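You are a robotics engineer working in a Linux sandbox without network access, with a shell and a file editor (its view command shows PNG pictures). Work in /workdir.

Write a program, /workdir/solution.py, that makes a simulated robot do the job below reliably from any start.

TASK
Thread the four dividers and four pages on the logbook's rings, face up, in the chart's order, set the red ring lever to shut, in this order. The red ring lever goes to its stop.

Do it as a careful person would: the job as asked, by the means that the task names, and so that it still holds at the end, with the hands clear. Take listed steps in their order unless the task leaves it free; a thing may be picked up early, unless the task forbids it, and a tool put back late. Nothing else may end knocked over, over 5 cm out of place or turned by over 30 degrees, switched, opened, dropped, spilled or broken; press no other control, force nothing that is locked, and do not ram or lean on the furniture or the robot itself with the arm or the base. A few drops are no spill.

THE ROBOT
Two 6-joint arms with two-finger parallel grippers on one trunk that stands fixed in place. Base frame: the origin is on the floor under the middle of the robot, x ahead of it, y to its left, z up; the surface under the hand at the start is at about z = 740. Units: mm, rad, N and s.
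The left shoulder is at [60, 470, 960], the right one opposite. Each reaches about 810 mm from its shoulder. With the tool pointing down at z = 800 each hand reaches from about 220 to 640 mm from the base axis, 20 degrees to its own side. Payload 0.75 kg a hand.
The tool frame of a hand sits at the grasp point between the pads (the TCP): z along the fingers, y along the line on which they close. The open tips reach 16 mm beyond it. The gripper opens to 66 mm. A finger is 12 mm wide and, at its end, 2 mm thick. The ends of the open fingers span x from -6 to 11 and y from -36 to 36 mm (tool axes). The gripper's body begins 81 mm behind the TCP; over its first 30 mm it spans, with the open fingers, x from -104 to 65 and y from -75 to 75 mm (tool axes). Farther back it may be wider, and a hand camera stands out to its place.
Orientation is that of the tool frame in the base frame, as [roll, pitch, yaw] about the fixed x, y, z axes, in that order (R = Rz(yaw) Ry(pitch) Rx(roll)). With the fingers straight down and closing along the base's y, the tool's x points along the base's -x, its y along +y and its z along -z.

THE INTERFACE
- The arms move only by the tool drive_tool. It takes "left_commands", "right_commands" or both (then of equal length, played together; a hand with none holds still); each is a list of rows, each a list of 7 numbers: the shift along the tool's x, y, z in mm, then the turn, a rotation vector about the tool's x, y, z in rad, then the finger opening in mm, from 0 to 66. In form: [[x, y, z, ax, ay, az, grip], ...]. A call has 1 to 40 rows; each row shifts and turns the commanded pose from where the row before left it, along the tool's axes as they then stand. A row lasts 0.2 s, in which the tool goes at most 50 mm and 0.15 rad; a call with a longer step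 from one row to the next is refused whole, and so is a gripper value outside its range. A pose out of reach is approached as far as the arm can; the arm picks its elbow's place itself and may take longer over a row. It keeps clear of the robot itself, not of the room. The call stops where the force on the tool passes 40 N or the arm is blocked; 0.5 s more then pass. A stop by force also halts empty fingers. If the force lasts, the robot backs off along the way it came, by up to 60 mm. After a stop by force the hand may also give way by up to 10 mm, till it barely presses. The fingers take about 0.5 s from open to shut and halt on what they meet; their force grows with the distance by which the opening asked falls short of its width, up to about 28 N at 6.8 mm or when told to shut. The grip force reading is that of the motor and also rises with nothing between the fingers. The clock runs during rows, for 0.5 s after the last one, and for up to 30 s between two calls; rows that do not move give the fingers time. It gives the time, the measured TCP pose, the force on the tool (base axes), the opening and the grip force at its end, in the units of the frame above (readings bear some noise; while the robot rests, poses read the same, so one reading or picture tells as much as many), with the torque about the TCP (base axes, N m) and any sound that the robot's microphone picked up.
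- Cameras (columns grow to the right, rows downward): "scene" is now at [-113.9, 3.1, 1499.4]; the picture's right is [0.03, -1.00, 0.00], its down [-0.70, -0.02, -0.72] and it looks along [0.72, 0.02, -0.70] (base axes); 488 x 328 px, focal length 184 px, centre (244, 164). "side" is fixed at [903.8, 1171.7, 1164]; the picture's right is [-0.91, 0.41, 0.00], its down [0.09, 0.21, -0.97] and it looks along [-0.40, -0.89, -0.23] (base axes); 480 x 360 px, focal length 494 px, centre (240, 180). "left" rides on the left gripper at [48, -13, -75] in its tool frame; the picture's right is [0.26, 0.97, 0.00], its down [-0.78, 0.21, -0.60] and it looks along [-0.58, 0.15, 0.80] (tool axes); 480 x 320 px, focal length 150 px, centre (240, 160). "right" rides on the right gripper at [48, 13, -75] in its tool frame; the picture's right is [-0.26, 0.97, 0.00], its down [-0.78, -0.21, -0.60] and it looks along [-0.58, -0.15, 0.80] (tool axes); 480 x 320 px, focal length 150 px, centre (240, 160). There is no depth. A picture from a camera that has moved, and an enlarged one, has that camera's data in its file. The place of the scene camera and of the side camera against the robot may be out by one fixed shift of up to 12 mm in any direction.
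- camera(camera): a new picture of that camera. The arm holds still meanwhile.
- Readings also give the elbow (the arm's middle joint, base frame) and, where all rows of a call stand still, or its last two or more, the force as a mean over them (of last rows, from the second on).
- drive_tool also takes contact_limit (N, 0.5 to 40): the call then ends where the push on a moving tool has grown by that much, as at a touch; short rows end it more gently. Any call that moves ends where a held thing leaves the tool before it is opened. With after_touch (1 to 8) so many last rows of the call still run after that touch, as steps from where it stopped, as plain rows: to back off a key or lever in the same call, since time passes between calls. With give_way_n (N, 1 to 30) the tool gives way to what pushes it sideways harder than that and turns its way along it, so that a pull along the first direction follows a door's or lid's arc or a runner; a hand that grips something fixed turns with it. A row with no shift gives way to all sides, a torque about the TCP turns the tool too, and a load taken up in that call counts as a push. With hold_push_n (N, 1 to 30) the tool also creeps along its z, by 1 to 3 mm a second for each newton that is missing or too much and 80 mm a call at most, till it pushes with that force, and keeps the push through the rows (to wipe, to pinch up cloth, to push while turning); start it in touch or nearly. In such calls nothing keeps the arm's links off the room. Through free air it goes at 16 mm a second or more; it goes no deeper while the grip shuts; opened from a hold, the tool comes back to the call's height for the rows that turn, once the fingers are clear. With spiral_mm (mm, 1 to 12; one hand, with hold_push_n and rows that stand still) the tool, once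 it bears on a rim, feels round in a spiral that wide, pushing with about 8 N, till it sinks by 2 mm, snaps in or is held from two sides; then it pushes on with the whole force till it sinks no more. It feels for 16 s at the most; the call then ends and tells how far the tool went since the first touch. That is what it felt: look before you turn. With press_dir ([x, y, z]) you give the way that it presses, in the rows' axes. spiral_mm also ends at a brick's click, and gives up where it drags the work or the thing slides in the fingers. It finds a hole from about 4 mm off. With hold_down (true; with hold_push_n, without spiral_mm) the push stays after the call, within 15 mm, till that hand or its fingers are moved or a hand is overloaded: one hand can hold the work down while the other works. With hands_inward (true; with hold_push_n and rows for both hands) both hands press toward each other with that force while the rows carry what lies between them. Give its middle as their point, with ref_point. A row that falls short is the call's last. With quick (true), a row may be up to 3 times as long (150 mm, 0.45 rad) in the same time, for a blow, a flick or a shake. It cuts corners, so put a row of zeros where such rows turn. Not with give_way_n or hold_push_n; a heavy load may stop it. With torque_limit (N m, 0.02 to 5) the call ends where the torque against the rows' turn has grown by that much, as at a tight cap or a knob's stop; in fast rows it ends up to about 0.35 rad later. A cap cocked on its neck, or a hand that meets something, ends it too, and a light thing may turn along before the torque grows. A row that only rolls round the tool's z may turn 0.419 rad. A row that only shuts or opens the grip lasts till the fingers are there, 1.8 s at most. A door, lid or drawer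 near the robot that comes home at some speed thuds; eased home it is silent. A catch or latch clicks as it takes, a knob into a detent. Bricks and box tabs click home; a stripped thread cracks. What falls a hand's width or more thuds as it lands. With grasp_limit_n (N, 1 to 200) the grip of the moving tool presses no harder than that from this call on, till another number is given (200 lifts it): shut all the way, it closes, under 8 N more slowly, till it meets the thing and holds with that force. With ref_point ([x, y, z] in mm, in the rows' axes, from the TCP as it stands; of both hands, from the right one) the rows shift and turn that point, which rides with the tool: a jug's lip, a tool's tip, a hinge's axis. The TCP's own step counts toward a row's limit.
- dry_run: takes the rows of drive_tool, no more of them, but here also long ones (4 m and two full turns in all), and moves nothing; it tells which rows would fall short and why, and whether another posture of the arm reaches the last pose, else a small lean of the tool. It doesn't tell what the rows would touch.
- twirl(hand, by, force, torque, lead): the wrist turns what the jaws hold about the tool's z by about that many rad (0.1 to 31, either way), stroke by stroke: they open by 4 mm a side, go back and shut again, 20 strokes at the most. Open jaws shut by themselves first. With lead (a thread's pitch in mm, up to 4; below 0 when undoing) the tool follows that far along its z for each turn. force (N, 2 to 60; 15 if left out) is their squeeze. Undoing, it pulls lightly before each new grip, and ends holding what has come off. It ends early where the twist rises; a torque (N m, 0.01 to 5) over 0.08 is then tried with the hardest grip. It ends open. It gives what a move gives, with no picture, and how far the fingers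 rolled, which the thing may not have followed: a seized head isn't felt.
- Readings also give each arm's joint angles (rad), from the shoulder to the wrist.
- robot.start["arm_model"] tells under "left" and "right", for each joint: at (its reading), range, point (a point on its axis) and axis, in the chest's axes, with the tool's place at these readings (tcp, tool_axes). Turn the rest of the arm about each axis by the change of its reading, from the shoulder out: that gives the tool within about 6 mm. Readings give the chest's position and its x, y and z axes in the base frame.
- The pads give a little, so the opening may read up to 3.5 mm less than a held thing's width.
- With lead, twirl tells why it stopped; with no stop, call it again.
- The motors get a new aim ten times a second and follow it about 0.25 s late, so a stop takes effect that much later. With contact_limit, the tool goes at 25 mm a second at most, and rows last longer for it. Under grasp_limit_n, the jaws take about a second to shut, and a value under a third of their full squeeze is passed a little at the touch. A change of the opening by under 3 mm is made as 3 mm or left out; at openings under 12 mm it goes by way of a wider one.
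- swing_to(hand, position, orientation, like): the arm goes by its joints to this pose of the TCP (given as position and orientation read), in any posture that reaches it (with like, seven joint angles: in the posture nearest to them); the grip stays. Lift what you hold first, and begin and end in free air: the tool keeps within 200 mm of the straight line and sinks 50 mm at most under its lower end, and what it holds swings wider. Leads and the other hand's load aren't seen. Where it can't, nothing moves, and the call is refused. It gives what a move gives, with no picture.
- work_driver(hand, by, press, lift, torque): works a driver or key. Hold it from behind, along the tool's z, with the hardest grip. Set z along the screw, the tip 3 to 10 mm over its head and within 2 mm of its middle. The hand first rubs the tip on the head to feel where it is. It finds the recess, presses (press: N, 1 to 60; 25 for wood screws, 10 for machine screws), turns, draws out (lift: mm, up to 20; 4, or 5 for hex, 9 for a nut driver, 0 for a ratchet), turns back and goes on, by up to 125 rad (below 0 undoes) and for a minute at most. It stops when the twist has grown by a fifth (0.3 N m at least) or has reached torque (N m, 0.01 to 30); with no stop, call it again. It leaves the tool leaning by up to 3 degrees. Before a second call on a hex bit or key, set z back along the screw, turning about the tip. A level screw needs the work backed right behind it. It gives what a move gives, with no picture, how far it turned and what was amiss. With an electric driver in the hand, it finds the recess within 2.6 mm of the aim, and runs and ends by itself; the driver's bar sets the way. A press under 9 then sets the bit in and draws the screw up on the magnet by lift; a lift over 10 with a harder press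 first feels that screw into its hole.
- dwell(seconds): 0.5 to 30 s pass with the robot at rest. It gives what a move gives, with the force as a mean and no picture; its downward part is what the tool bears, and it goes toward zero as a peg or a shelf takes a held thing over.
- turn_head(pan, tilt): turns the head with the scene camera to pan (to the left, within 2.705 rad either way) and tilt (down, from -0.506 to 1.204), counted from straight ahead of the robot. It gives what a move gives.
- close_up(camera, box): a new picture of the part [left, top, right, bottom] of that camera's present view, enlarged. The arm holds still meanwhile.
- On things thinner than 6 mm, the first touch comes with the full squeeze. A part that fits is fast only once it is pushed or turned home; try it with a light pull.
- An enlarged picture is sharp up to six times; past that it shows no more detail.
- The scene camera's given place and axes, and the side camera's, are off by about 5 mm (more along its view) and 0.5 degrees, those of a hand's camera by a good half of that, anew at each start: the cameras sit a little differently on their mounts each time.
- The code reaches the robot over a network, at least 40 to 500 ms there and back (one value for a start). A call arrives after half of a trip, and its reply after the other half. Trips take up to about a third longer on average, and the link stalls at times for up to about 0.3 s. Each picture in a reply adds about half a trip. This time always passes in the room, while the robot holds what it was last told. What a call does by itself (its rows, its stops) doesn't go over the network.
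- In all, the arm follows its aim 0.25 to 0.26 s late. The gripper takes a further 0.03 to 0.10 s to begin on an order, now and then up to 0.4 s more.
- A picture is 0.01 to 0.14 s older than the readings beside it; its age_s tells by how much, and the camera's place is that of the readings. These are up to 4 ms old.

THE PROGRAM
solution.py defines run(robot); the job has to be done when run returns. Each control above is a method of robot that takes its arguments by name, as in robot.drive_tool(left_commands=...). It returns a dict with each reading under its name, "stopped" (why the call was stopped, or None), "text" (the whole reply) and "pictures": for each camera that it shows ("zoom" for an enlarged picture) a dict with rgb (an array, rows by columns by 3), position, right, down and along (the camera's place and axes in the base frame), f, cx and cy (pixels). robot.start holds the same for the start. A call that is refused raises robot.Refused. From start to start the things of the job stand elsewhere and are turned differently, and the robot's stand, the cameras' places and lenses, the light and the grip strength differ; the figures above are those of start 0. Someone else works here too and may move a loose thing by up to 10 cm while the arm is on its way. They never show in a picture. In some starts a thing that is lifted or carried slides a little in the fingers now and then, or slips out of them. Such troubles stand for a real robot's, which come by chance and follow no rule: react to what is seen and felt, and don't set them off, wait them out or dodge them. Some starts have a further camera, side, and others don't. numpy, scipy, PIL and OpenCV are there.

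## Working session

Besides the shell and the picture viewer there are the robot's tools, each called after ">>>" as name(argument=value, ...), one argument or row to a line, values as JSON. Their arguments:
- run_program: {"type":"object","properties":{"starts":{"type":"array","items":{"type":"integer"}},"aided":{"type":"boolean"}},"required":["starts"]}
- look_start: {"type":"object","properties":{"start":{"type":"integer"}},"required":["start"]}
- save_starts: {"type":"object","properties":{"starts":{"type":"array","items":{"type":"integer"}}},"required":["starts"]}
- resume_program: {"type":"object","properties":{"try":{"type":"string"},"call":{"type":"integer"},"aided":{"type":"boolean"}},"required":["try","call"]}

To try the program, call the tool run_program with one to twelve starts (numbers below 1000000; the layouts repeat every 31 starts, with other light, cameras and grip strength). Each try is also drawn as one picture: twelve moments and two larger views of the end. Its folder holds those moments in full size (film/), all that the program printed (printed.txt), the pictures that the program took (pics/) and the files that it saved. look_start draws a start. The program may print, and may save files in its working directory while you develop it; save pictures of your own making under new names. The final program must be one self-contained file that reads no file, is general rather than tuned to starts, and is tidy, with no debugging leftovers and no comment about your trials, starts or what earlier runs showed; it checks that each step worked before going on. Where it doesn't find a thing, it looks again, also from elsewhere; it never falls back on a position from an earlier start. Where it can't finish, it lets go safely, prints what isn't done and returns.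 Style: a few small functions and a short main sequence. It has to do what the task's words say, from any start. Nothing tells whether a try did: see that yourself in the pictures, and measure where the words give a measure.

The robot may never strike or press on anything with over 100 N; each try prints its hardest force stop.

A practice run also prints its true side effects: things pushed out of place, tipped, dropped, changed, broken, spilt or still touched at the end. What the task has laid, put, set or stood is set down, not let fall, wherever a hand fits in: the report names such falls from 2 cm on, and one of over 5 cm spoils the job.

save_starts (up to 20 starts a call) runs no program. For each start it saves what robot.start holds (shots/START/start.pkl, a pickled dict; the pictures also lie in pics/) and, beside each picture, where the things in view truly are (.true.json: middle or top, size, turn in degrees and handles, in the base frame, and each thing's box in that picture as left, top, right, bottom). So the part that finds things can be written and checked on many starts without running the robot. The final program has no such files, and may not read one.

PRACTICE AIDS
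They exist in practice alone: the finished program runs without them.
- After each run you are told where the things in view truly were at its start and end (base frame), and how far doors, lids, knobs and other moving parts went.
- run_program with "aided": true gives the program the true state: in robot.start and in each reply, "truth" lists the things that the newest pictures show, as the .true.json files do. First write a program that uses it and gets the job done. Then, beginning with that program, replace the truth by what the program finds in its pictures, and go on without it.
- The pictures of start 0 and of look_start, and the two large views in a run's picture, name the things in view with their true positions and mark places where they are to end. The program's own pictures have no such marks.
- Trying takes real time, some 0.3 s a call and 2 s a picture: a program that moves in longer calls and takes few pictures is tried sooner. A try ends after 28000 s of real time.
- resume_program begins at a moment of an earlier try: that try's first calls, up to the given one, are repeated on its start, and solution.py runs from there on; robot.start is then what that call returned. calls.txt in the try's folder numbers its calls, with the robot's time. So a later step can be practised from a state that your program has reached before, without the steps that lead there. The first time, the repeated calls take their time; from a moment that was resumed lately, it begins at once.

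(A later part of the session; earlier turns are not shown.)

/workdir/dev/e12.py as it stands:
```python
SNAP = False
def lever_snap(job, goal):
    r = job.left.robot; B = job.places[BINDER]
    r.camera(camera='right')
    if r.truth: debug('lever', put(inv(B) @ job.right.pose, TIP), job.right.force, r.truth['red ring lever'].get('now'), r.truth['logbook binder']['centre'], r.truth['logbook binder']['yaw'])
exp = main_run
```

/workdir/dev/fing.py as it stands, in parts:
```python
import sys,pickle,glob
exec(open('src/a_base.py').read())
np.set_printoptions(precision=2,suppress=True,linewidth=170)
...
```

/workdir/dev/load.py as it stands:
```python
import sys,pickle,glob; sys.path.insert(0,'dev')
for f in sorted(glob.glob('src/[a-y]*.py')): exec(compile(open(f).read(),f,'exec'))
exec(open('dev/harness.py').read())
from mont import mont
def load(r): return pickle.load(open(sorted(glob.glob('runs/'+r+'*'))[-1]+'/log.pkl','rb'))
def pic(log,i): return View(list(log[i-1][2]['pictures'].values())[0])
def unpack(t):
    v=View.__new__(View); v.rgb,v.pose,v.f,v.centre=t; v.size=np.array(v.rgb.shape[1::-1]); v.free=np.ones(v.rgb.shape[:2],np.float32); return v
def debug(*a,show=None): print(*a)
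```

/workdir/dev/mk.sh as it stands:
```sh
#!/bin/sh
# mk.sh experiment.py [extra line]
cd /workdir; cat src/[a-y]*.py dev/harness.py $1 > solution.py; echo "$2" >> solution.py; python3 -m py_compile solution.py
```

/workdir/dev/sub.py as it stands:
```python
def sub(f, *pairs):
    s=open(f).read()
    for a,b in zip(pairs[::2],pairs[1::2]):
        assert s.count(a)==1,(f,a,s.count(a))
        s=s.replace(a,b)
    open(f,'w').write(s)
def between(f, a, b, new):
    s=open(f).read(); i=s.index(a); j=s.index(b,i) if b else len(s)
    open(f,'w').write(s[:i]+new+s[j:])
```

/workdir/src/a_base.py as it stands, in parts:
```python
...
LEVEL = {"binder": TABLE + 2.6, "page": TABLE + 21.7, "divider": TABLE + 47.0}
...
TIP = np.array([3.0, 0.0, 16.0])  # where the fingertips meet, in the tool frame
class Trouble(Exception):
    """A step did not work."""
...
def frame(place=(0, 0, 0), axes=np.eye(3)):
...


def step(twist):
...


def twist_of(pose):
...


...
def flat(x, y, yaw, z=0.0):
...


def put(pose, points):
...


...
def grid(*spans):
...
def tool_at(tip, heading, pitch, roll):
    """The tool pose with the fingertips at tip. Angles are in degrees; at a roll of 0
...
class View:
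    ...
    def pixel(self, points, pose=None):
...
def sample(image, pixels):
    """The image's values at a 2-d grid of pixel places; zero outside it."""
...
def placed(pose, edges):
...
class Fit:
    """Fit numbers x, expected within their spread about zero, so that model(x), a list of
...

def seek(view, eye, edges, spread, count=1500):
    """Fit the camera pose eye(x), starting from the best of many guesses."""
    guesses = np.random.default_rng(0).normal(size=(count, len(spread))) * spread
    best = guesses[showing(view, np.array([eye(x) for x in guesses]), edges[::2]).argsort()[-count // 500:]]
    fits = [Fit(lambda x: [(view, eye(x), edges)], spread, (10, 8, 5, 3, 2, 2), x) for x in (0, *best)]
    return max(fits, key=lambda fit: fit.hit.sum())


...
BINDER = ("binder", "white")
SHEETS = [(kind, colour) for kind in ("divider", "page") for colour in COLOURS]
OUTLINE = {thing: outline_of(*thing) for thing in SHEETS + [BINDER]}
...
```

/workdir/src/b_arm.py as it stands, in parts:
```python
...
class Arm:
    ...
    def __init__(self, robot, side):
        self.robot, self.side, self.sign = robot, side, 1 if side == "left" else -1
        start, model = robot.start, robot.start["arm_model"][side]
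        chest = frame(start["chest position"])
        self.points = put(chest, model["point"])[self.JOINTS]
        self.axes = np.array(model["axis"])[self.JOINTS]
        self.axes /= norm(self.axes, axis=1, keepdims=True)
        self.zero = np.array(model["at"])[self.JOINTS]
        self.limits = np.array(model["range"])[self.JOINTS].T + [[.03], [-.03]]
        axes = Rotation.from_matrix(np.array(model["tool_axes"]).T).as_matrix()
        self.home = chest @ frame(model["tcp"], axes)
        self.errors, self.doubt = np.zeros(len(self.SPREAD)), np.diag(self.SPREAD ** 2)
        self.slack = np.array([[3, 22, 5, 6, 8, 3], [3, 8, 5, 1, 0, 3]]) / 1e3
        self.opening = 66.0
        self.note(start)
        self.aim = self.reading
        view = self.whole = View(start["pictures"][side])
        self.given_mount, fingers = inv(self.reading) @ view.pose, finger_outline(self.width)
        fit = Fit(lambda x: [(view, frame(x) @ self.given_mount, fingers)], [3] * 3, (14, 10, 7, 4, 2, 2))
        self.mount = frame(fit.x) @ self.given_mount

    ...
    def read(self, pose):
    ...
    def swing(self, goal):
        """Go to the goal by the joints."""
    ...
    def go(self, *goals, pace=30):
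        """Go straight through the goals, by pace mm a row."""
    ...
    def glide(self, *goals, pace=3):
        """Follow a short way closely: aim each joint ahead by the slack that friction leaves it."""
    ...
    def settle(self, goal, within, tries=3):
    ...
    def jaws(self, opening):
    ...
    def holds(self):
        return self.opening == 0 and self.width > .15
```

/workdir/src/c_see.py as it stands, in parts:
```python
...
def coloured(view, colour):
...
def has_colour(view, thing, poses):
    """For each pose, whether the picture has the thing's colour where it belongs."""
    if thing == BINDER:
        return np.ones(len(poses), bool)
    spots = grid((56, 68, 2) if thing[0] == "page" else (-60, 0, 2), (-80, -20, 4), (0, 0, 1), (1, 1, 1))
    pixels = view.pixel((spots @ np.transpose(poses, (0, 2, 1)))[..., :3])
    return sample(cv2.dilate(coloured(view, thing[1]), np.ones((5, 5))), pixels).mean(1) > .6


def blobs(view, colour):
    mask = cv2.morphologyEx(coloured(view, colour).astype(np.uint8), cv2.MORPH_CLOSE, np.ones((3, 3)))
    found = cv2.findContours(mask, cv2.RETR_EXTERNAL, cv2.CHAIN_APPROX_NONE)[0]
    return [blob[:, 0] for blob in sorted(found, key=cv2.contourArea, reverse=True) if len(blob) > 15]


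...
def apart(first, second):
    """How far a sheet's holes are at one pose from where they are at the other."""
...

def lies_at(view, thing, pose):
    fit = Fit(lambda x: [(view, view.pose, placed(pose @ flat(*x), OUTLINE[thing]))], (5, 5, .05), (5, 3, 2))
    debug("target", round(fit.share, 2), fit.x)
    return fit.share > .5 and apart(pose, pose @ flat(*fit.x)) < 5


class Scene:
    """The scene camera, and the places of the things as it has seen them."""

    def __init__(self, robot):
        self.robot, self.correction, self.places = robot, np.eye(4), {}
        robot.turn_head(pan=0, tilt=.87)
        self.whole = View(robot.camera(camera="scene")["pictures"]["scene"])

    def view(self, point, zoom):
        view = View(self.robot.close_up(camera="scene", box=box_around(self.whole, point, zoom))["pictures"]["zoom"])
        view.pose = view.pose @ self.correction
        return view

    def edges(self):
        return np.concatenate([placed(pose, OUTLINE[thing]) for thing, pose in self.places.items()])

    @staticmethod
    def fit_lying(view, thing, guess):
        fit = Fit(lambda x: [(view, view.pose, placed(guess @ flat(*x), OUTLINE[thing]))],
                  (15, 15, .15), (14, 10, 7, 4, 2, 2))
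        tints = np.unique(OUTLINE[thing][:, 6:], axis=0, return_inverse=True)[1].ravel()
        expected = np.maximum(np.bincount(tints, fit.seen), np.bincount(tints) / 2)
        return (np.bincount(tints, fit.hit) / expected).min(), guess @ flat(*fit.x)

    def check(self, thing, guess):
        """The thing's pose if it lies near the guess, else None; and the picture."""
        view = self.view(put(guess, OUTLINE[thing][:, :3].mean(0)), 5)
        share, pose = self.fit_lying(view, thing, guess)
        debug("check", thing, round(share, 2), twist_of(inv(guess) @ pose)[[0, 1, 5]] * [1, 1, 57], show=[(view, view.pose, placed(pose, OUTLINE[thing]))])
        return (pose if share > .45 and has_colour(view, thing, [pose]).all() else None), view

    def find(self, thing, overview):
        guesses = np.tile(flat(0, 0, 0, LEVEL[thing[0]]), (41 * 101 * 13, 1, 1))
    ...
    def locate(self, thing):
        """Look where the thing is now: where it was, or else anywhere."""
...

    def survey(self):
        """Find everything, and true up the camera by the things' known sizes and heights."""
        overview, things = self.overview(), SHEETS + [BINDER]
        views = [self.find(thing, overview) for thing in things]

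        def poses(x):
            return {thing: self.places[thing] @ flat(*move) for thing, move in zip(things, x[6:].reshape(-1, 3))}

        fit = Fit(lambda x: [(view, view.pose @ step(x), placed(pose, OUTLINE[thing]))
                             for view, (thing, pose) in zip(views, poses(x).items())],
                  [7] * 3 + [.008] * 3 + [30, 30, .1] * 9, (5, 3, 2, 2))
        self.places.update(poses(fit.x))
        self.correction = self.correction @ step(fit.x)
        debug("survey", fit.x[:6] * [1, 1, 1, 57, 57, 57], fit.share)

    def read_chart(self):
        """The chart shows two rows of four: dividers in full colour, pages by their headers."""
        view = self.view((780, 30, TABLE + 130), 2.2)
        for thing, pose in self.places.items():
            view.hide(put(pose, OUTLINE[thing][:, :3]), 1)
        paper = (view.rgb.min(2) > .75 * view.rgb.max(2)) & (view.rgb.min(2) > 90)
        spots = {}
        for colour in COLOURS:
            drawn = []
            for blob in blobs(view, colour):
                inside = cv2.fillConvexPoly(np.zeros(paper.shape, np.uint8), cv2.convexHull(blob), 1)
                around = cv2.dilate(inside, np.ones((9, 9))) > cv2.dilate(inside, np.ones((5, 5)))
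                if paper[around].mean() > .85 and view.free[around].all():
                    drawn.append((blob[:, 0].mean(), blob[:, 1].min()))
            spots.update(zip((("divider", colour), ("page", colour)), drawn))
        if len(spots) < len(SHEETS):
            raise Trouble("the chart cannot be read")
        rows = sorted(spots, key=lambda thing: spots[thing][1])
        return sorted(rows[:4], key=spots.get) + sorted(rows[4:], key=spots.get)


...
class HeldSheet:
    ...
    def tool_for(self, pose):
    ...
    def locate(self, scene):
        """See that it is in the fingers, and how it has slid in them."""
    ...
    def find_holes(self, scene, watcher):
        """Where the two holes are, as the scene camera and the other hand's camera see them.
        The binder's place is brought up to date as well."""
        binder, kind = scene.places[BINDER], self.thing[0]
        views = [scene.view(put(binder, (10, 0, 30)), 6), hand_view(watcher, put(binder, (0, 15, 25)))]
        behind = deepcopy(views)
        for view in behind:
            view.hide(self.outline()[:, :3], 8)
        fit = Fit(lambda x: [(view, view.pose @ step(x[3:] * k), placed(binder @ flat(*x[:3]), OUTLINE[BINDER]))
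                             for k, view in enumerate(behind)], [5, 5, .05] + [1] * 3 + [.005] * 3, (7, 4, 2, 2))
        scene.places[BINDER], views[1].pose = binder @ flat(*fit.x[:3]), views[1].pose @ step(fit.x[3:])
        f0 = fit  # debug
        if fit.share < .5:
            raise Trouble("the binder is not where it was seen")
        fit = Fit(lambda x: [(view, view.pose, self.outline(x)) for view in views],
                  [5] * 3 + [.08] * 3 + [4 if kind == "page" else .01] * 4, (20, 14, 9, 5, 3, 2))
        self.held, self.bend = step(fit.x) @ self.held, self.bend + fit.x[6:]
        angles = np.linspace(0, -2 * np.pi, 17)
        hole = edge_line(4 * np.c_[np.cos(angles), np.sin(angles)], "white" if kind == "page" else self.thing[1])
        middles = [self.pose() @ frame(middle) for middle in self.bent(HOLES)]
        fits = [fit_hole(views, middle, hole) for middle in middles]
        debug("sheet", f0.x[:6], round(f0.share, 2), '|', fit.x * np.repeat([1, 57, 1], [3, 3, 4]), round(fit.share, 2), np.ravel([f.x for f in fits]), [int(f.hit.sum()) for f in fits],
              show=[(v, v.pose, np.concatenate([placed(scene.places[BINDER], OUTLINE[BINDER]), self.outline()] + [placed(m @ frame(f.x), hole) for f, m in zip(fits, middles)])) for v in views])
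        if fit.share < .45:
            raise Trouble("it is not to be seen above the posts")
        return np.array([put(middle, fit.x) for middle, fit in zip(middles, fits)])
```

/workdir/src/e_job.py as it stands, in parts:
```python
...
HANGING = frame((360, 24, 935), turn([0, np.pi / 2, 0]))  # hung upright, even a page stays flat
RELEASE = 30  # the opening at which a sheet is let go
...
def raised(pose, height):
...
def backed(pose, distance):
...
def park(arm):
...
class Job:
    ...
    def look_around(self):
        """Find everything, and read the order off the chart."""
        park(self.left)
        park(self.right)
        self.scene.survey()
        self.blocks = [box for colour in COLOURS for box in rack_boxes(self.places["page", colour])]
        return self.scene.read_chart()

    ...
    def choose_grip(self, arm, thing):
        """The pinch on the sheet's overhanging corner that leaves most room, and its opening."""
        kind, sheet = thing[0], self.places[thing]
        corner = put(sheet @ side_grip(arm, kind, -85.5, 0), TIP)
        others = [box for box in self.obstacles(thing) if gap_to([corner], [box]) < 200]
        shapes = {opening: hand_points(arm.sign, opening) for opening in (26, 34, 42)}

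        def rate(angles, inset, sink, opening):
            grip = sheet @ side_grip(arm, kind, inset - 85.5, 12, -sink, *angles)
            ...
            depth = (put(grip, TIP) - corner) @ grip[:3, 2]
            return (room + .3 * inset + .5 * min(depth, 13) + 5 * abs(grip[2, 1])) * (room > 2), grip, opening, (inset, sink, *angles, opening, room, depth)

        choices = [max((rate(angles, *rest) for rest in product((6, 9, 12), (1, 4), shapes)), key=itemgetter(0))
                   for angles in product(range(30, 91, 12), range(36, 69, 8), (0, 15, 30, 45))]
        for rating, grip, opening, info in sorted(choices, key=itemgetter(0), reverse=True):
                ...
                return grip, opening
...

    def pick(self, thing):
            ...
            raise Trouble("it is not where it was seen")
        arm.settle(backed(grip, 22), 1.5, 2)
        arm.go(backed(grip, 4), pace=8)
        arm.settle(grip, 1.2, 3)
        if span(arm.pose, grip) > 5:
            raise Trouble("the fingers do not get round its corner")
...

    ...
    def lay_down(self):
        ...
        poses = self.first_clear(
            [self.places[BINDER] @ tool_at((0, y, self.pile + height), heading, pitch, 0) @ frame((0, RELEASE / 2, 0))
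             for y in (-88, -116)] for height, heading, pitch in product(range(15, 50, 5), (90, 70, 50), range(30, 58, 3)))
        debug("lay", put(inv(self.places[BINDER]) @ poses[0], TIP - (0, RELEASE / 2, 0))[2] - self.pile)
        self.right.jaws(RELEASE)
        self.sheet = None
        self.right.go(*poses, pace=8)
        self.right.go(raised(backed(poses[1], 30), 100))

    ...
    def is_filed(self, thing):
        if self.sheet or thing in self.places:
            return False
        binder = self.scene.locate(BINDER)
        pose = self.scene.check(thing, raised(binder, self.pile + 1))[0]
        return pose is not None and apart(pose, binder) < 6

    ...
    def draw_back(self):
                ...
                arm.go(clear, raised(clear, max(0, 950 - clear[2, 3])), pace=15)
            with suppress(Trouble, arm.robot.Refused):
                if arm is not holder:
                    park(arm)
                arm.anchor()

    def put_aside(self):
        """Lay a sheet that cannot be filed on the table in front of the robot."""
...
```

View /tmp/a.png

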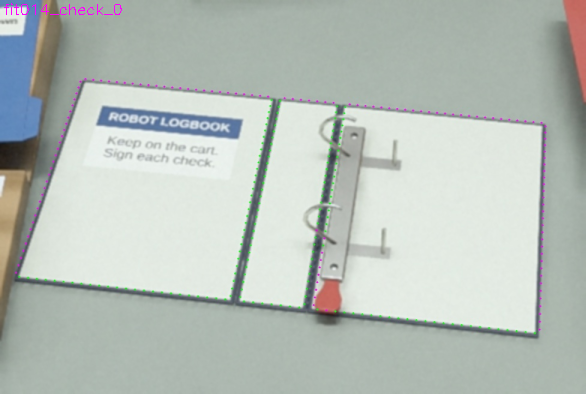

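```bash
cd /workdir && cat > dev/widths.py <<'E'
import pickle,glob,collections,sys
for f in sorted(sum([glob.glob('runs/'+p+'*/log.pkl') for p in sys.argv[1:]],[])):
    st,L=pickle.load(open(f,'rb')); c=collections.Counter(); F=[]
    for n,k,r in L:
        for s in ('left','right'):
            if s+'_commands' in k and n=='drive_tool' and k[s+'_commands'][-1][-1]==0 and r[s+'_width']<.65: c[r[s+'_width']]+=1; F.append(r[s+'_gripper_force'])
    print(f[5:-8],sorted(c.items()),max(F,default=0))
E
python3 dev/widths.py 018 019 027; python3 - <<'E'
exec(open('/workdir/dev/sub.py').read())
between('src/c_see.py','def lies_at(','class Scene','''def fit_lying(view, thing, guess):
    """How much of a lying thing's outline shows near the guess, and at which pose."""
    fit = seek(view, lambda x: inv(guess @ flat(*x)) @ view.pose, OUTLINE[thing], (8, 8, .08))
    tints = np.unique(OUTLINE[thing][:, 6:], axis=0, return_inverse=True)[1].ravel()
    expected = np.maximum(np.bincount(tints, fit.seen), np.bincount(tints) / 2)
    return (np.bincount(tints, fit.hit) / expected).min(), guess @ flat(*fit.x)


def lies_at(view, thing, pose):
    fit = Fit(lambda x: [(view, view.pose, placed(pose @ flat(*x), OUTLINE[thing]))], (5, 5, .05), (5, 3, 2))
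    debug("target", round(fit.share, 2), fit.x)
    return fit.share > .45 and apart(pose, pose @ flat(*fit.x)) < 5


''')
between('src/c_see.py','    @staticmethod\n    def fit_lying','    def check(','')
s=open('src/c_see.py').read().replace('self.fit_lying','fit_lying'); open('src/c_see.py','w').write(s)
between('src/c_see.py','    def survey(','    def read_chart','''    def survey(self):
        overview, views = self.overview(), {}
        for things in (SHEETS, [BINDER]):
            views.update({thing: self.find(thing, overview) for thing in things})
            self.true_up(views)

    def true_up(self, views):
        """Correct the camera's pose by the things' known sizes and heights, given a view of each."""
        def poses(x):
            return {thing: self.places[thing] @ flat(*move) for thing, move in zip(views, x[6:].reshape(-1, 3))}

        fit = Fit(lambda x: [(views[thing], views[thing].pose @ step(x), placed(pose, OUTLINE[thing]))
                             for thing, pose in poses(x).items()],
                  [7] * 3 + [.008] * 3 + [30, 30, .1] * len(views), (5, 3, 2, 2))
        self.places.update(poses(fit.x))
        self.correction = self.correction @ step(fit.x)
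        for view in views.values():
            view.pose = view.pose @ step(fit.x)
        debug("survey", twist_of(self.correction) * [1, 1, 1, 57, 57, 57], fit.share)

''')
sub('src/c_see.py','''        if fit.share < .45:
            raise Trouble("it is not to be seen above''','''        if fit.share < .38:
            raise Trouble("it is not to be seen above''')
sub('src/e_job.py','range(36, 69, 8), (0, 15, 30, 45))]','range(36, 61, 8), (0, 15, 30))]','+ 5 * abs(grip[2, 1])','+ 8 * abs(grip[2, 1])',
'''        arm.settle(backed(grip, 22), 1.5, 2)
        arm.go(backed(grip, 4), pace=8)
        arm.settle(grip, 1.2, 3)
''','''        for lower, back in ((5, 24), (4, 10), (0, 0)):  # the lower finger has to pass under the edge
            arm.settle(grip @ frame((0, lower * arm.sign, -back)), 1.5)
''','''            [self.places[BINDER] @ tool_at((0, y, self.pile + height), heading, pitch, 0) @ frame((0, RELEASE / 2, 0))
             for y in (-88, -116)] for height, heading, pitch in product(range(15, 50, 5), (90, 70, 50), range(30, 58, 3)))
        debug("lay", put(inv(self.places[BINDER]) @ poses[0], TIP - (0, RELEASE / 2, 0))[2] - self.pile)
''','''            [raised(self.places[BINDER], self.pile) @ tool_at(tip, heading, pitch, 0) @ frame((0, RELEASE / 2, 0))
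             for tip in ((x / 2, -78, z / 2 + 22), (x, -86, z), (x, -114, z))]
            for z, x, heading, pitch in product(range(13, 55, 5), (0, -30, -60), (90, 70, 50), range(30, 58, 3)))
        debug("lay", put(inv(self.places[BINDER]) @ poses[1], TIP - (0, RELEASE / 2, 0)) - (0, 0, self.pile))
''','''        self.right.go(*poses, pace=8)
        self.right.go(raised(backed(poses[1], 30), 100))''','''        self.right.glide(*poses, pace=7)
        self.right.go(raised(poses[-1], 50), raised(backed(poses[-1], 30), 110))''',
'''        if self.sheet or thing in self.places:
            return False
        binder = self.scene.locate(BINDER)
        pose = self.scene.check(thing, raised(binder, self.pile + 1))[0]
        return pose is not None and apart(pose, binder) < 6''','''        binder = self.scene.locate(BINDER)
        pose = self.scene.check(thing, raised(binder, self.pile + 1))[0]
        return not self.sheet and pose is not None and apart(pose, binder) < 7''',
'''            with suppress(Trouble, arm.robot.Refused):
                if arm is not holder:
                    park(arm)
''','''            with suppress(Trouble, arm.robot.Refused):
                if arm is holder:
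                    arm.swing(self.sheet.tool_for(HANGING))
                else:
                    park(arm)
''')
E
cat > /tmp/t.py <<'E'
exec(open('dev/load.py').read())
s,L=load('027_start0'); tr=pickle.load(open('runs/027_start0/track.pkl','rb'))
B=[t for t in tr if t[0]<455][-1][-1][BINDER]; v=pic(L,455); v.pose=v.pose@step(np.array([0.6,-4.8,-11.6,.2/57,-.1/57,.1/57]))
t=time.time(); sh,p=fit_lying(v,('page','yellow'),raised(B,7.25)); print(sh,apart(p,fit_lying(v,BINDER,B)[1]),time.time()-t)
E
python3 /tmp/t.py
```

```text
018_start1 [(0.6, 19)] 22.4
018_start2 [(0.4, 10)] 20.4
018_start3 [(0.6, 17)] 26.6
018_start4 [(0.4, 28), (0.6, 4)] 33.5
019_start0 [(0.6, 24)] 28.3
019_start2 [(0.4, 19)] 20.4
019_start3 [(0.6, 41)] 26.4
027_start0 [(0.0, 1), (0.6, 41)] 28.4
027_start10 [(0.3, 44)] 33.9
027_start5 [(0.0, 1), (0.3, 45), (0.6, 22)] 33.6
027_start7 [(0.4, 44)] 33.7Traceback (most recent call last):
  File "/tmp/t.py", line 3, in <module>
    B=[t for t in tr if t[0]<455][-1][-1][BINDER]; v=pic(L,455); v.pose=v.pose@step(np.array([0.6,-4.8,-11.6,.2/57,-.1/57,.1/57]))
      ~~~~~~~~~~~~~~~~~~~~~~~~~~~~~~~~~~~^^^^^^^^
KeyError: ('binder', 'white')
```

```bash
cd /workdir && cat >> dev/harness.py <<'E'
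_init = Job.__init__
def init(self, robot): _init(self, robot); JOB.append(self)
Job.__init__ = init
E
python3 - <<'E'
exec(open('/workdir/dev/sub.py').read())
sub('src/b_arm.py',"return self.opening == 0 and self.width > .15","return self.opening == 0 and self.width > self.empty_width + .08",
"        self.opening = 66.0\n","        self.opening, self.empty_width = 66, 0\n")
sub('src/e_job.py','''        park(self.left)
        park(self.right)
        self.scene.survey()''','''        for arm in (self.left, self.right):
            arm.jaws(0)
            arm.empty_width = arm.width
            debug("empty", arm.width)
            park(arm)
        self.scene.survey()''')
E
cat > /tmp/t.py <<'E'
exec(open('dev/load.py').read())
s,L=load('027_start0')
v=pic(L,455); v.pose=v.pose@step(np.array([0.6,-4.8,-11.6,.2/57,-.1/57,.1/57]))
sh,B=fit_lying(v,BINDER,flat(463,-75,0,LEVEL['binder'])); print(sh)
t=time.time(); sh,p=fit_lying(v,('page','yellow'),raised(B,7.25)); print(sh,apart(p,B),time.time()-t)
E
python3 /tmp/t.py; sh dev/mk.sh dev/e12.py
```

```text
0.9518072289156626
0.4166666666666667 1.78573685114802 0.07557129859924316
```

```bash
cd /workdir && python3 - <<'E'
exec(open('/workdir/dev/sub.py').read())
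sub('src/a_base.py',"def seek(view, eye, edges, spread, count=1500):","def seek(view, eye, edges, spread, count=1500, reaches=(10, 8, 5, 3, 2, 2)):","spread, (10, 8, 5, 3, 2, 2), x)","spread, reaches, x)")
sub('src/c_see.py',"OUTLINE[thing], (8, 8, .08))","OUTLINE[thing], (8, 8, .08), 3000, (5, 3, 2, 2))",
"def check(self, thing, guess):","def check(self, thing, guess, least=.45):","if share > .45 and has_colour","if share > least and has_colour")
between('src/c_see.py','    spots = grid((56, 68, 2) if','def blobs','''    mask = cv2.dilate(coloured(view, thing[1]), np.ones((5, 5)))

    def filled(x0, x1):
        spots = grid((x0, x1, 2), (-80, -20, 4), (0, 0, 1), (1, 1, 1)) @ np.transpose(poses, (0, 2, 1))
        return sample(mask, view.pixel(spots[..., :3])).mean(1) > .6

    return filled(56, 68) & ~filled(-60, 0) if thing[0] == "page" else filled(-60, 0)


''')
sub('src/e_job.py',"raised(binder, self.pile + 1))[0]","raised(binder, self.pile + 1), .25)[0]")
E
python3 /tmp/t.py; sh dev/mk.sh dev/e12.py
```

```text
0.9518072289156626
0.4166666666666667 1.7893809474755524 0.11221718788146973
```

>>> run_program(
  starts=[15,22,13,29,8,27],
  aided=true,
)

```text
start 15: the program ran to its end; ended at 265 s after 160 calls; force stops 0; side effects: none; picture: runs/028_start15/film.png
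truly, at the start (base frame, mm): blue divider middle [506.0, 236.0, 786.0], turned -88.0 degrees; shut down page middle [330.0, -304.0, 762.0], its own corners [[244.0, -254.0, 761.0], [244.0, -362.0, 762.0], [415.0, -362.0, 762.0], [415.0, -254.0, 762.0]], 100% lying open; green divider middle [519.0, -444.0, 786.0], turned -89.0 degrees; cameras page middle [330.0, 386.0, 762.0], its own corners [[245.0, 436.0, 761.0], [245.0, 328.0, 761.0], [416.0, 328.0, 762.0], [416.0, 436.0, 762.0]], 100% lying open; yellow divider middle [491.0, 409.0, 786.0], turned -81.0 degrees; batteries page middle [330.0, -438.0, 762.0], its own corners [[244.0, -388.0, 761.0], [244.0, -496.0, 761.0], [415.0, -496.0, 762.0], [415.0, -388.0, 762.0]], 100% lying open; red divider middle [518.0, -300.0, 786.0], turned -90.0 degrees; start up page middle [330.0, 252.0, 762.0], its own corners [[245.0, 302.0, 761.0], [245.0, 194.0, 761.0], [416.0, 194.0, 762.0], [416.0, 302.0, 762.0]], 100% lying open; logbook binder middle [455.0, -124.0, 756.0], turned -93.0 degrees; red ring lever middle [371.0, -56.0, 751.0], turned to 45.0 degrees (shut 0.0, open 45.0); logbook ring bow middle [458.0, -47.0, 774.0], turned to 45.0 degrees (shut 0.0, open 45.0); logbook front cover middle [464.0, 81.0, 741.0], turned to -0.0 degrees (shut 90.0, open 0.0); logbook spine middle [459.0, -21.0, 741.0], turned to -0.0 degrees (shut 90.0, open 0.0)
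truly, at the end (base frame, mm): blue divider middle [438.0, -137.0, 744.0], turned -98.0 degrees; shut down page middle [358.0, 26.0, 744.0], its own corners [[265.0, 58.0, 743.0], [288.0, -40.0, 758.0], [452.0, -15.0, 743.0], [432.0, 91.0, 744.0]], 100% lying open; green divider middle [519.0, -444.0, 786.0], turned -89.0 degrees; cameras page middle [330.0, 386.0, 762.0], its own corners [[245.0, 436.0, 761.0], [245.0, 328.0, 761.0], [416.0, 328.0, 762.0], [416.0, 436.0, 762.0]], 100% lying open; yellow divider middle [491.0, 409.0, 786.0], turned -81.0 degrees; batteries page middle [330.0, -438.0, 762.0], its own corners [[244.0, -388.0, 761.0], [244.0, -496.0, 761.0], [415.0, -496.0, 762.0], [415.0, -388.0, 762.0]], 100% lying open; red divider middle [518.0, -300.0, 786.0], turned -90.0 degrees; start up page middle [330.0, 252.0, 762.0], its own corners [[245.0, 302.0, 761.0], [245.0, 194.0, 761.0], [416.0, 194.0, 762.0], [416.0, 302.0, 762.0]], 100% lying open; logbook binder middle [443.0, -125.0, 756.0], turned -95.0 degrees; red ring lever middle [362.0, -54.0, 751.0], turned to 45.0 degrees (shut 0.0, open 45.0)
truly, parts that move: red ring lever turns from 0 (shut) to 45 (open) degrees: 45 at the start, 45 to 45 on the way, 45 at the end; logbook ring bow turns from 0 (shut) to 45 (open) degrees: 45 at the start, 45 to 45 on the way, 45 at the end; logbook front cover turns from 90 (shut) to 0 (open) degrees: -0 at the start, -0 to -0 on the way, -0 at the end; logbook spine turns from 90 (shut) to 0 (open) degrees: -0 at the start, -0 to -0 on the way, -0 at the end; hole punch lever turns from 0 (shut) to 16 (open) degrees: -0 at the start, -0 to -0 on the way, -0 at the end
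trying again, because it is not to be seen in the fingers 91
trying again, because it is not to be seen in the fingers 104
trying again, because it is not to be seen in the fingers 117
trying again, because it is not to be seen in the fingers 130
trying again, because it is not to be seen in the fingers 143
Stopped, because no try worked. Not done: the blue page, the green divider, the green page, the yellow divider, the yellow page, the red divider, the red page, the ring lever.

start 22: the program ran to its end; ended at 1127 s after 599 calls; force stops 0; side effects: none; picture: runs/028_start22/film.png
truly, at the start (base frame, mm): blue divider middle [565.0, 267.0, 786.0], turned -92.0 degrees; shut down page middle [380.0, -254.0, 762.0], its own corners [[295.0, -204.0, 761.0], [294.0, -312.0, 762.0], [465.0, -312.0, 762.0], [465.0, -204.0, 762.0]], 100% lying open; green divider middle [548.0, -413.0, 786.0], turned -88.0 degrees; cameras page middle [380.0, 436.0, 762.0], its own corners [[295.0, 486.0, 761.0], [295.0, 378.0, 761.0], [465.0, 378.0, 762.0], [465.0, 486.0, 762.0]], 100% lying open; yellow divider middle [549.0, 445.0, 786.0], turned -98.0 degrees; batteries page middle [380.0, -388.0, 762.0], its own corners [[295.0, -338.0, 761.0], [295.0, -446.0, 761.0], [465.0, -446.0, 762.0], [465.0, -338.0, 762.0]], 100% lying open; red divider middle [545.0, -245.0, 786.0], turned -92.0 degrees; start up page middle [380.0, 302.0, 762.0], its own corners [[295.0, 352.0, 761.0], [295.0, 244.0, 761.0], [465.0, 244.0, 762.0], [465.0, 352.0, 762.0]], 100% lying open; logbook binder middle [509.0, -63.0, 756.0], turned -85.0 degrees; red ring lever middle [418.0, -7.0, 751.0], turned to 45.0 degrees (shut 0.0, open 45.0); logbook front cover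 middle [493.0, 141.0, 741.0], turned to -0.0 degrees (shut 90.0, open 0.0); logbook ring bow middle [503.0, 13.0, 774.0], turned to 45.0 degrees (shut 0.0, open 45.0); logbook spine middle [501.0, 39.0, 741.0], turned to -0.0 degrees (shut 90.0, open 0.0); filing chart middle [787.0, 84.0, 873.0], turned -84.0 degrees
truly, at the end (base frame, mm): blue divider middle [510.0, -71.0, 744.0], turned -85.0 degrees; shut down page middle [511.0, -67.0, 745.0], its own corners [[421.0, -25.0, 745.0], [432.0, -132.0, 745.0], [602.0, -117.0, 745.0], [592.0, -9.0, 745.0]], 100% lying open; green divider middle [510.0, -74.0, 746.0], turned -85.0 degrees; cameras page middle [511.0, -67.0, 747.0], its own corners [[422.0, -25.0, 747.0], [431.0, -133.0, 747.0], [601.0, -117.0, 747.0], [591.0, -10.0, 747.0]], 100% lying open; yellow divider middle [510.0, -71.0, 748.0], turned -85.0 degrees; batteries page middle [511.0, -67.0, 749.0], its own corners [[422.0, -24.0, 749.0], [432.0, -132.0, 751.0], [601.0, -118.0, 749.0], [592.0, -10.0, 748.0]], 100% lying open; red divider middle [511.0, -71.0, 751.0], turned -85.0 degrees; start up page middle [494.0, -49.0, 766.0], its own corners [[402.0, -17.0, 768.0], [422.0, -121.0, 753.0], [589.0, -86.0, 752.0], [568.0, 16.0, 779.0]], 100% lying open; logbook binder middle [510.0, -60.0, 756.0], turned -85.0 degrees; red ring lever middle [418.0, -4.0, 751.0], turned to 45.0 degrees (shut 0.0, open 45.0)
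truly, parts that move: red ring lever turns from 0 (shut) to 45 (open) degrees: 45 at the start, 45 to 45 on the way, 45 at the end; logbook front cover turns from 90 (shut) to 0 (open) degrees: -0 at the start, -0 to -0 on the way, -0 at the end; logbook ring bow turns from 0 (shut) to 45 (open) degrees: 45 at the start, 45 to 45 on the way, 45 at the end; logbook spine turns from 90 (shut) to 0 (open) degrees: -0 at the start, -0 to -0 on the way, -0 at the end; hole punch lever turns from 0 (shut) to 16 (open) degrees: -0 at the start, -0 to -0 on the way, -0 at the end
trying again, because the red page is not to be seen 558
trying again, because the red page is not to be seen 569
trying again, because the red page is not to be seen 580
trying again, because the red page is not to be seen 591
Stopped, because no try worked. Not done: the red page, the ring lever.

start 13: the program ran to its end; ended at 935 s after 604 calls; force stops 0; side effects: none; picture: runs/028_start13/film.png
truly, at the start (base frame, mm): blue divider middle [568.0, 240.0, 786.0], turned -90.0 degrees; shut down page middle [380.0, -304.0, 762.0], its own corners [[294.0, -254.0, 761.0], [294.0, -362.0, 762.0], [465.0, -362.0, 762.0], [465.0, -254.0, 762.0]], 100% lying open; green divider middle [557.0, -461.0, 786.0], turned -86.0 degrees; cameras page middle [380.0, 386.0, 762.0], its own corners [[295.0, 436.0, 761.0], [295.0, 328.0, 761.0], [466.0, 328.0, 762.0], [466.0, 436.0, 762.0]], 100% lying open; yellow divider middle [549.0, 395.0, 786.0], turned -82.0 degrees; batteries page middle [380.0, -438.0, 762.0], its own corners [[294.0, -388.0, 761.0], [294.0, -496.0, 761.0], [465.0, -496.0, 762.0], [465.0, -388.0, 762.0]], 100% lying open; red divider middle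 [568.0, -300.0, 786.0], turned -90.0 degrees; start up page middle [380.0, 252.0, 762.0], its own corners [[295.0, 302.0, 761.0], [295.0, 194.0, 761.0], [466.0, 194.0, 762.0], [466.0, 302.0, 762.0]], 100% lying open; logbook binder middle [485.0, -135.0, 756.0], turned -89.0 degrees; red ring lever middle [397.0, -73.0, 751.0], turned to 45.0 degrees (shut 0.0, open 45.0); logbook front cover middle [480.0, 71.0, 741.0], turned to -0.0 degrees (shut 90.0, open 0.0); logbook ring bow middle [483.0, -58.0, 774.0], turned to 45.0 degrees (shut 0.0, open 45.0); logbook spine middle [482.0, -32.0, 741.0], turned to -0.0 degrees (shut 90.0, open 0.0)
truly, at the end (base frame, mm): blue divider middle [470.0, -128.0, 744.0], turned -95.0 degrees; shut down page middle [472.0, -126.0, 745.0], its own corners [[389.0, -71.0, 745.0], [383.0, -179.0, 745.0], [554.0, -188.0, 745.0], [560.0, -81.0, 745.0]], 100% lying open; green divider middle [470.0, -128.0, 746.0], turned -95.0 degrees; cameras page middle [473.0, -126.0, 747.0], its own corners [[391.0, -72.0, 747.0], [385.0, -179.0, 747.0], [555.0, -188.0, 747.0], [561.0, -80.0, 747.0]], 100% lying open; yellow divider middle [472.0, -129.0, 748.0], turned -93.0 degrees; batteries page middle [472.0, -124.0, 749.0], its own corners [[390.0, -68.0, 749.0], [384.0, -176.0, 749.0], [553.0, -188.0, 749.0], [561.0, -80.0, 749.0]], 100% lying open; red divider middle [471.0, -130.0, 751.0], turned -93.0 degrees; start up page middle [464.0, -118.0, 765.0], its own corners [[379.0, -70.0, 769.0], [380.0, -176.0, 753.0], [551.0, -172.0, 752.0], [548.0, -67.0, 775.0]], 100% lying open; logbook binder middle [474.0, -116.0, 756.0], turned -93.0 degrees; red ring lever middle [390.0, -48.0, 751.0], turned to 45.0 degrees (shut 0.0, open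 45.0)
truly, parts that move: red ring lever turns from 0 (shut) to 45 (open) degrees: 45 at the start, 45 to 45 on the way, 45 at the end; logbook front cover turns from 90 (shut) to 0 (open) degrees: -0 at the start, -0 to -0 on the way, -0 at the end; logbook ring bow turns from 0 (shut) to 45 (open) degrees: 45 at the start, 45 to 45 on the way, 45 at the end; logbook spine turns from 90 (shut) to 0 (open) degrees: -0 at the start, -0 to -0 on the way, -0 at the end; hole punch lever turns from 0 (shut) to 16 (open) degrees: -0 at the start, -0 to -0 on the way, -0 at the end
trying again, because the red page is not to be seen 563
trying again, because the red page is not to be seen 574
trying again, because the red page is not to be seen 585
trying again, because the red page is not to be seen 596
Stopped, because no try worked. Not done: the red page, the ring lever.

start 29: the program ran to its end; ended at 908 s after 587 calls; force stops 0; side effects: none; picture: runs/028_start29/film.png
truly, at the start (base frame, mm): blue divider middle [546.0, 164.0, 786.0], turned -91.0 degrees; shut down page middle [380.0, -354.0, 762.0], its own corners [[295.0, -304.0, 761.0], [294.0, -412.0, 762.0], [465.0, -412.0, 762.0], [465.0, -304.0, 762.0]], 100% lying open; green divider middle [562.0, -509.0, 786.0], turned -85.0 degrees; cameras page middle [380.0, 336.0, 762.0], its own corners [[295.0, 386.0, 761.0], [295.0, 278.0, 761.0], [465.0, 278.0, 762.0], [465.0, 386.0, 762.0]], 100% lying open; yellow divider middle [566.0, 341.0, 786.0], turned -93.0 degrees; batteries page middle [380.0, -488.0, 762.0], its own corners [[295.0, -438.0, 761.0], [295.0, -546.0, 761.0], [465.0, -546.0, 762.0], [465.0, -438.0, 762.0]], 100% lying open; red divider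 middle [568.0, -350.0, 786.0], turned -90.0 degrees; start up page middle [380.0, 202.0, 762.0], its own corners [[295.0, 252.0, 761.0], [295.0, 144.0, 761.0], [465.0, 144.0, 762.0], [465.0, 252.0, 762.0]], 100% lying open; logbook binder middle [426.0, -180.0, 756.0], turned -93.0 degrees; red ring lever middle [342.0, -111.0, 751.0], turned to 45.0 degrees (shut 0.0, open 45.0); logbook ring bow middle [430.0, -103.0, 774.0], turned to 45.0 degrees (shut 0.0, open 45.0); logbook front cover middle [436.0, 25.0, 741.0], turned to -0.0 degrees (shut 90.0, open 0.0); logbook spine middle [431.0, -77.0, 741.0], turned to -0.0 degrees (shut 90.0, open 0.0)
truly, at the end (base frame, mm): blue divider middle [424.0, -189.0, 744.0], turned -93.0 degrees; shut down page middle [424.0, -185.0, 745.0], its own corners [[340.0, -133.0, 745.0], [337.0, -240.0, 745.0], [508.0, -246.0, 745.0], [511.0, -138.0, 745.0]], 100% lying open; green divider middle [422.0, -191.0, 746.0], turned -94.0 degrees; cameras page middle [425.0, -186.0, 747.0], its own corners [[342.0, -134.0, 747.0], [338.0, -241.0, 747.0], [509.0, -247.0, 747.0], [512.0, -139.0, 747.0]], 100% lying open; yellow divider middle [421.0, -190.0, 748.0], turned -94.0 degrees; batteries page middle [422.0, -187.0, 749.0], its own corners [[341.0, -131.0, 747.0], [334.0, -238.0, 749.0], [503.0, -252.0, 749.0], [511.0, -144.0, 749.0]], 100% lying open; red divider middle [422.0, -190.0, 750.0], turned -95.0 degrees; start up page middle [424.0, -186.0, 751.0], its own corners [[343.0, -129.0, 752.0], [334.0, -237.0, 753.0], [504.0, -251.0, 751.0], [513.0, -144.0, 749.0]], 100% lying open; logbook binder middle [424.0, -178.0, 756.0], turned -93.0 degrees; red ring lever middle [349.0, -110.0, 761.0], turned to -0.0 degrees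 (shut 0.0, open 45.0)
truly, parts that move: red ring lever turns from 0 (shut) to 45 (open) degrees: 45 at the start, -0 to 45 on the way, -0 at the end; logbook ring bow turns from 0 (shut) to 45 (open) degrees: 45 at the start, -0 to 45 on the way, -0 at the end; logbook front cover turns from 90 (shut) to 0 (open) degrees: -0 at the start, -0 to 1 on the way, -0 at the end; logbook spine turns from 90 (shut) to 0 (open) degrees: -0 at the start, -1.4 to -0 on the way, -0 at the end; hole punch lever turns from 0 (shut) to 16 (open) degrees: -0 at the start, -0 to -0 on the way, -0 at the end
All eight sheets are on the rings, and the rings are shut.

start 8: the program ran to its end; ended at 898 s after 544 calls; force stops 0; side effects: none; picture: runs/028_start8/film.png
truly, at the start (base frame, mm): blue divider middle [541.0, 300.0, 786.0], turned -90.0 degrees; shut down page middle [380.0, -254.0, 762.0], its own corners [[294.0, -204.0, 761.0], [294.0, -312.0, 762.0], [465.0, -312.0, 762.0], [465.0, -204.0, 762.0]], 100% lying open; green divider middle [548.0, -408.0, 786.0], turned -91.0 degrees; cameras page middle [380.0, 436.0, 762.0], its own corners [[295.0, 486.0, 761.0], [295.0, 378.0, 761.0], [466.0, 378.0, 762.0], [466.0, 486.0, 762.0]], 100% lying open; yellow divider middle [553.0, 458.0, 786.0], turned -93.0 degrees; batteries page middle [380.0, -388.0, 762.0], its own corners [[294.0, -338.0, 761.0], [294.0, -446.0, 761.0], [465.0, -446.0, 762.0], [465.0, -338.0, 762.0]], 100% lying open; red divider middle [568.0, -250.0, 786.0], turned -90.0 degrees; start up page middle [380.0, 302.0, 762.0], its own corners [[295.0, 352.0, 761.0], [295.0, 244.0, 761.0], [466.0, 244.0, 762.0], [466.0, 352.0, 762.0]], 100% lying open; logbook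 binder middle [480.0, -75.0, 756.0], turned -84.0 degrees; red ring lever middle [387.0, -21.0, 751.0], turned to 45.0 degrees (shut 0.0, open 45.0); logbook ring bow middle [472.0, 1.0, 774.0], turned to 45.0 degrees (shut 0.0, open 45.0); logbook spine middle [469.0, 27.0, 741.0], turned to -0.0 degrees (shut 90.0, open 0.0); logbook front cover middle [458.0, 129.0, 741.0], turned to -0.0 degrees (shut 90.0, open 0.0)
truly, at the end (base frame, mm): blue divider middle [473.0, -78.0, 744.0], turned -88.0 degrees; shut down page middle [475.0, -74.0, 745.0], its own corners [[388.0, -28.0, 745.0], [392.0, -135.0, 745.0], [563.0, -128.0, 745.0], [558.0, -21.0, 745.0]], 100% lying open; green divider middle [474.0, -78.0, 746.0], turned -87.0 degrees; cameras page middle [476.0, -75.0, 747.0], its own corners [[389.0, -29.0, 747.0], [393.0, -137.0, 747.0], [564.0, -128.0, 747.0], [559.0, -20.0, 747.0]], 100% lying open; yellow divider middle [475.0, -77.0, 748.0], turned -86.0 degrees; batteries page middle [477.0, -75.0, 749.0], its own corners [[388.0, -30.0, 749.0], [396.0, -138.0, 750.0], [565.0, -128.0, 749.0], [559.0, -20.0, 749.0]], 100% lying open; red divider middle [477.0, -79.0, 750.0], turned -86.0 degrees; start up page middle [477.0, -74.0, 752.0], its own corners [[389.0, -29.0, 751.0], [395.0, -137.0, 752.0], [565.0, -126.0, 751.0], [559.0, -19.0, 750.0]], 100% lying open; logbook binder middle [476.0, -66.0, 756.0], turned -85.0 degrees; red ring lever middle [392.0, -9.0, 761.0], turned to -0.0 degrees (shut 0.0, open 45.0)
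truly, parts that move: red ring lever turns from 0 (shut) to 45 (open) degrees: 45 at the start, -0 to 45 on the way, -0 at the end; logbook ring bow turns from 0 (shut) to 45 (open) degrees: 45 at the start, -0 to 45 on the way, -0 at the end; logbook spine turns from 90 (shut) to 0 (open) degrees: -0 at the start, -2.3 to -0 on the way, -0 at the end; logbook front cover turns from 90 (shut) to 0 (open) degrees: -0 at the start, -0 to 1.7 on the way, -0 at the end; hole punch lever turns from 0 (shut) to 16 (open) degrees: -0 at the start, -0 to -0 on the way, -0 at the end
trying again, because a way is out of the right arm's reach 537
All eight sheets are on the rings, and the rings are shut.

start 27: the program ran to its end; ended at 662 s after 405 calls; force stops 0; side effects: none; picture: runs/028_start27/film.png
truly, at the start (base frame, mm): blue divider middle [499.0, 244.0, 786.0], turned -91.0 degrees; shut down page middle [330.0, -304.0, 762.0], its own corners [[244.0, -254.0, 761.0], [244.0, -362.0, 762.0], [415.0, -362.0, 762.0], [415.0, -254.0, 762.0]], 100% lying open; green divider middle [511.0, -465.0, 786.0], turned -95.0 degrees; cameras page middle [330.0, 386.0, 762.0], its own corners [[245.0, 436.0, 761.0], [245.0, 328.0, 761.0], [416.0, 328.0, 762.0], [416.0, 436.0, 762.0]], 100% lying open; yellow divider middle [493.0, 402.0, 786.0], turned -93.0 degrees; batteries page middle [330.0, -438.0, 762.0], its own corners [[244.0, -388.0, 761.0], [244.0, -496.0, 761.0], [415.0, -496.0, 762.0], [415.0, -388.0, 762.0]], 100% lying open; red divider middle [505.0, -303.0, 786.0], turned -88.0 degrees; start up page middle [330.0, 252.0, 762.0], its own corners [[245.0, 302.0, 761.0], [245.0, 194.0, 761.0], [416.0, 194.0, 762.0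], [416.0, 302.0, 762.0]], 100% lying open; logbook binder middle [436.0, -127.0, 756.0], turned -95.0 degrees; red ring lever middle [356.0, -55.0, 751.0], turned to 45.0 degrees (shut 0.0, open 45.0); logbook front cover middle [456.0, 77.0, 741.0], turned to -0.0 degrees (shut 90.0, open 0.0); logbook ring bow middle [444.0, -50.0, 774.0], turned to 45.0 degrees (shut 0.0, open 45.0); logbook spine middle [446.0, -25.0, 741.0], turned to -0.0 degrees (shut 90.0, open 0.0)
truly, at the end (base frame, mm): blue divider middle [428.0, -141.0, 744.0], turned -99.0 degrees; shut down page middle [431.0, -137.0, 745.0], its own corners [[354.0, -75.0, 745.0], [339.0, -182.0, 748.0], [506.0, -208.0, 745.0], [523.0, -101.0, 745.0]], 100% lying open; green divider middle [429.0, -142.0, 747.0], turned -98.0 degrees; cameras page middle [430.0, -138.0, 749.0], its own corners [[354.0, -77.0, 752.0], [337.0, -182.0, 750.0], [506.0, -207.0, 748.0], [522.0, -100.0, 747.0]], 100% lying open; yellow divider middle [493.0, 402.0, 786.0], turned -93.0 degrees; batteries page middle [330.0, -438.0, 762.0], its own corners [[244.0, -388.0, 761.0], [244.0, -496.0, 761.0], [415.0, -496.0, 762.0], [415.0, -388.0, 762.0]], 100% lying open; red divider middle [505.0, -303.0, 786.0], turned -88.0 degrees; start up page middle [330.0, 252.0, 762.0], its own corners [[245.0, 302.0, 761.0], [245.0, 194.0, 761.0], [416.0, 194.0, 762.0], [416.0, 302.0, 762.0]], 100% lying open; logbook binder middle [433.0, -130.0, 756.0], turned -96.0 degrees; red ring lever middle [354.0, -57.0, 751.0], turned to 45.0 degrees (shut 0.0, open 45.0); box file middle [755.0, -550.0, 920.0], turned -90.0 degrees
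truly, parts that move: red ring lever turns from 0 (shut) to 45 (open) degrees: 45 at the start, 45 to 45 on the way, 45 at the end; logbook front cover turns from 90 (shut) to 0 (open) degrees: -0 at the start, -0 to -0 on the way, -0 at the end; logbook ring bow turns from 0 (shut) to 45 (open) degrees: 45 at the start, 45 to 45 on the way, 45 at the end; logbook spine turns from 90 (shut) to 0 (open) degrees: -0 at the start, -0 to -0 on the way, -0 at the end; hole punch lever turns from 0 (shut) to 16 (open) degrees: -0 at the start, -0 to -0 on the way, -0 at the end
trying again, because the binder is not where it was seen 207
trying again, because it is not where it was seen 341
trying again, because it is not where it was seen 355
trying again, because it is not where it was seen 369
trying again, because it is not where it was seen 383
trying again, because it is not where it was seen 397
Stopped, because no try worked. Not done: the yellow divider, the yellow page, the red divider, the red page, the ring lever.
```

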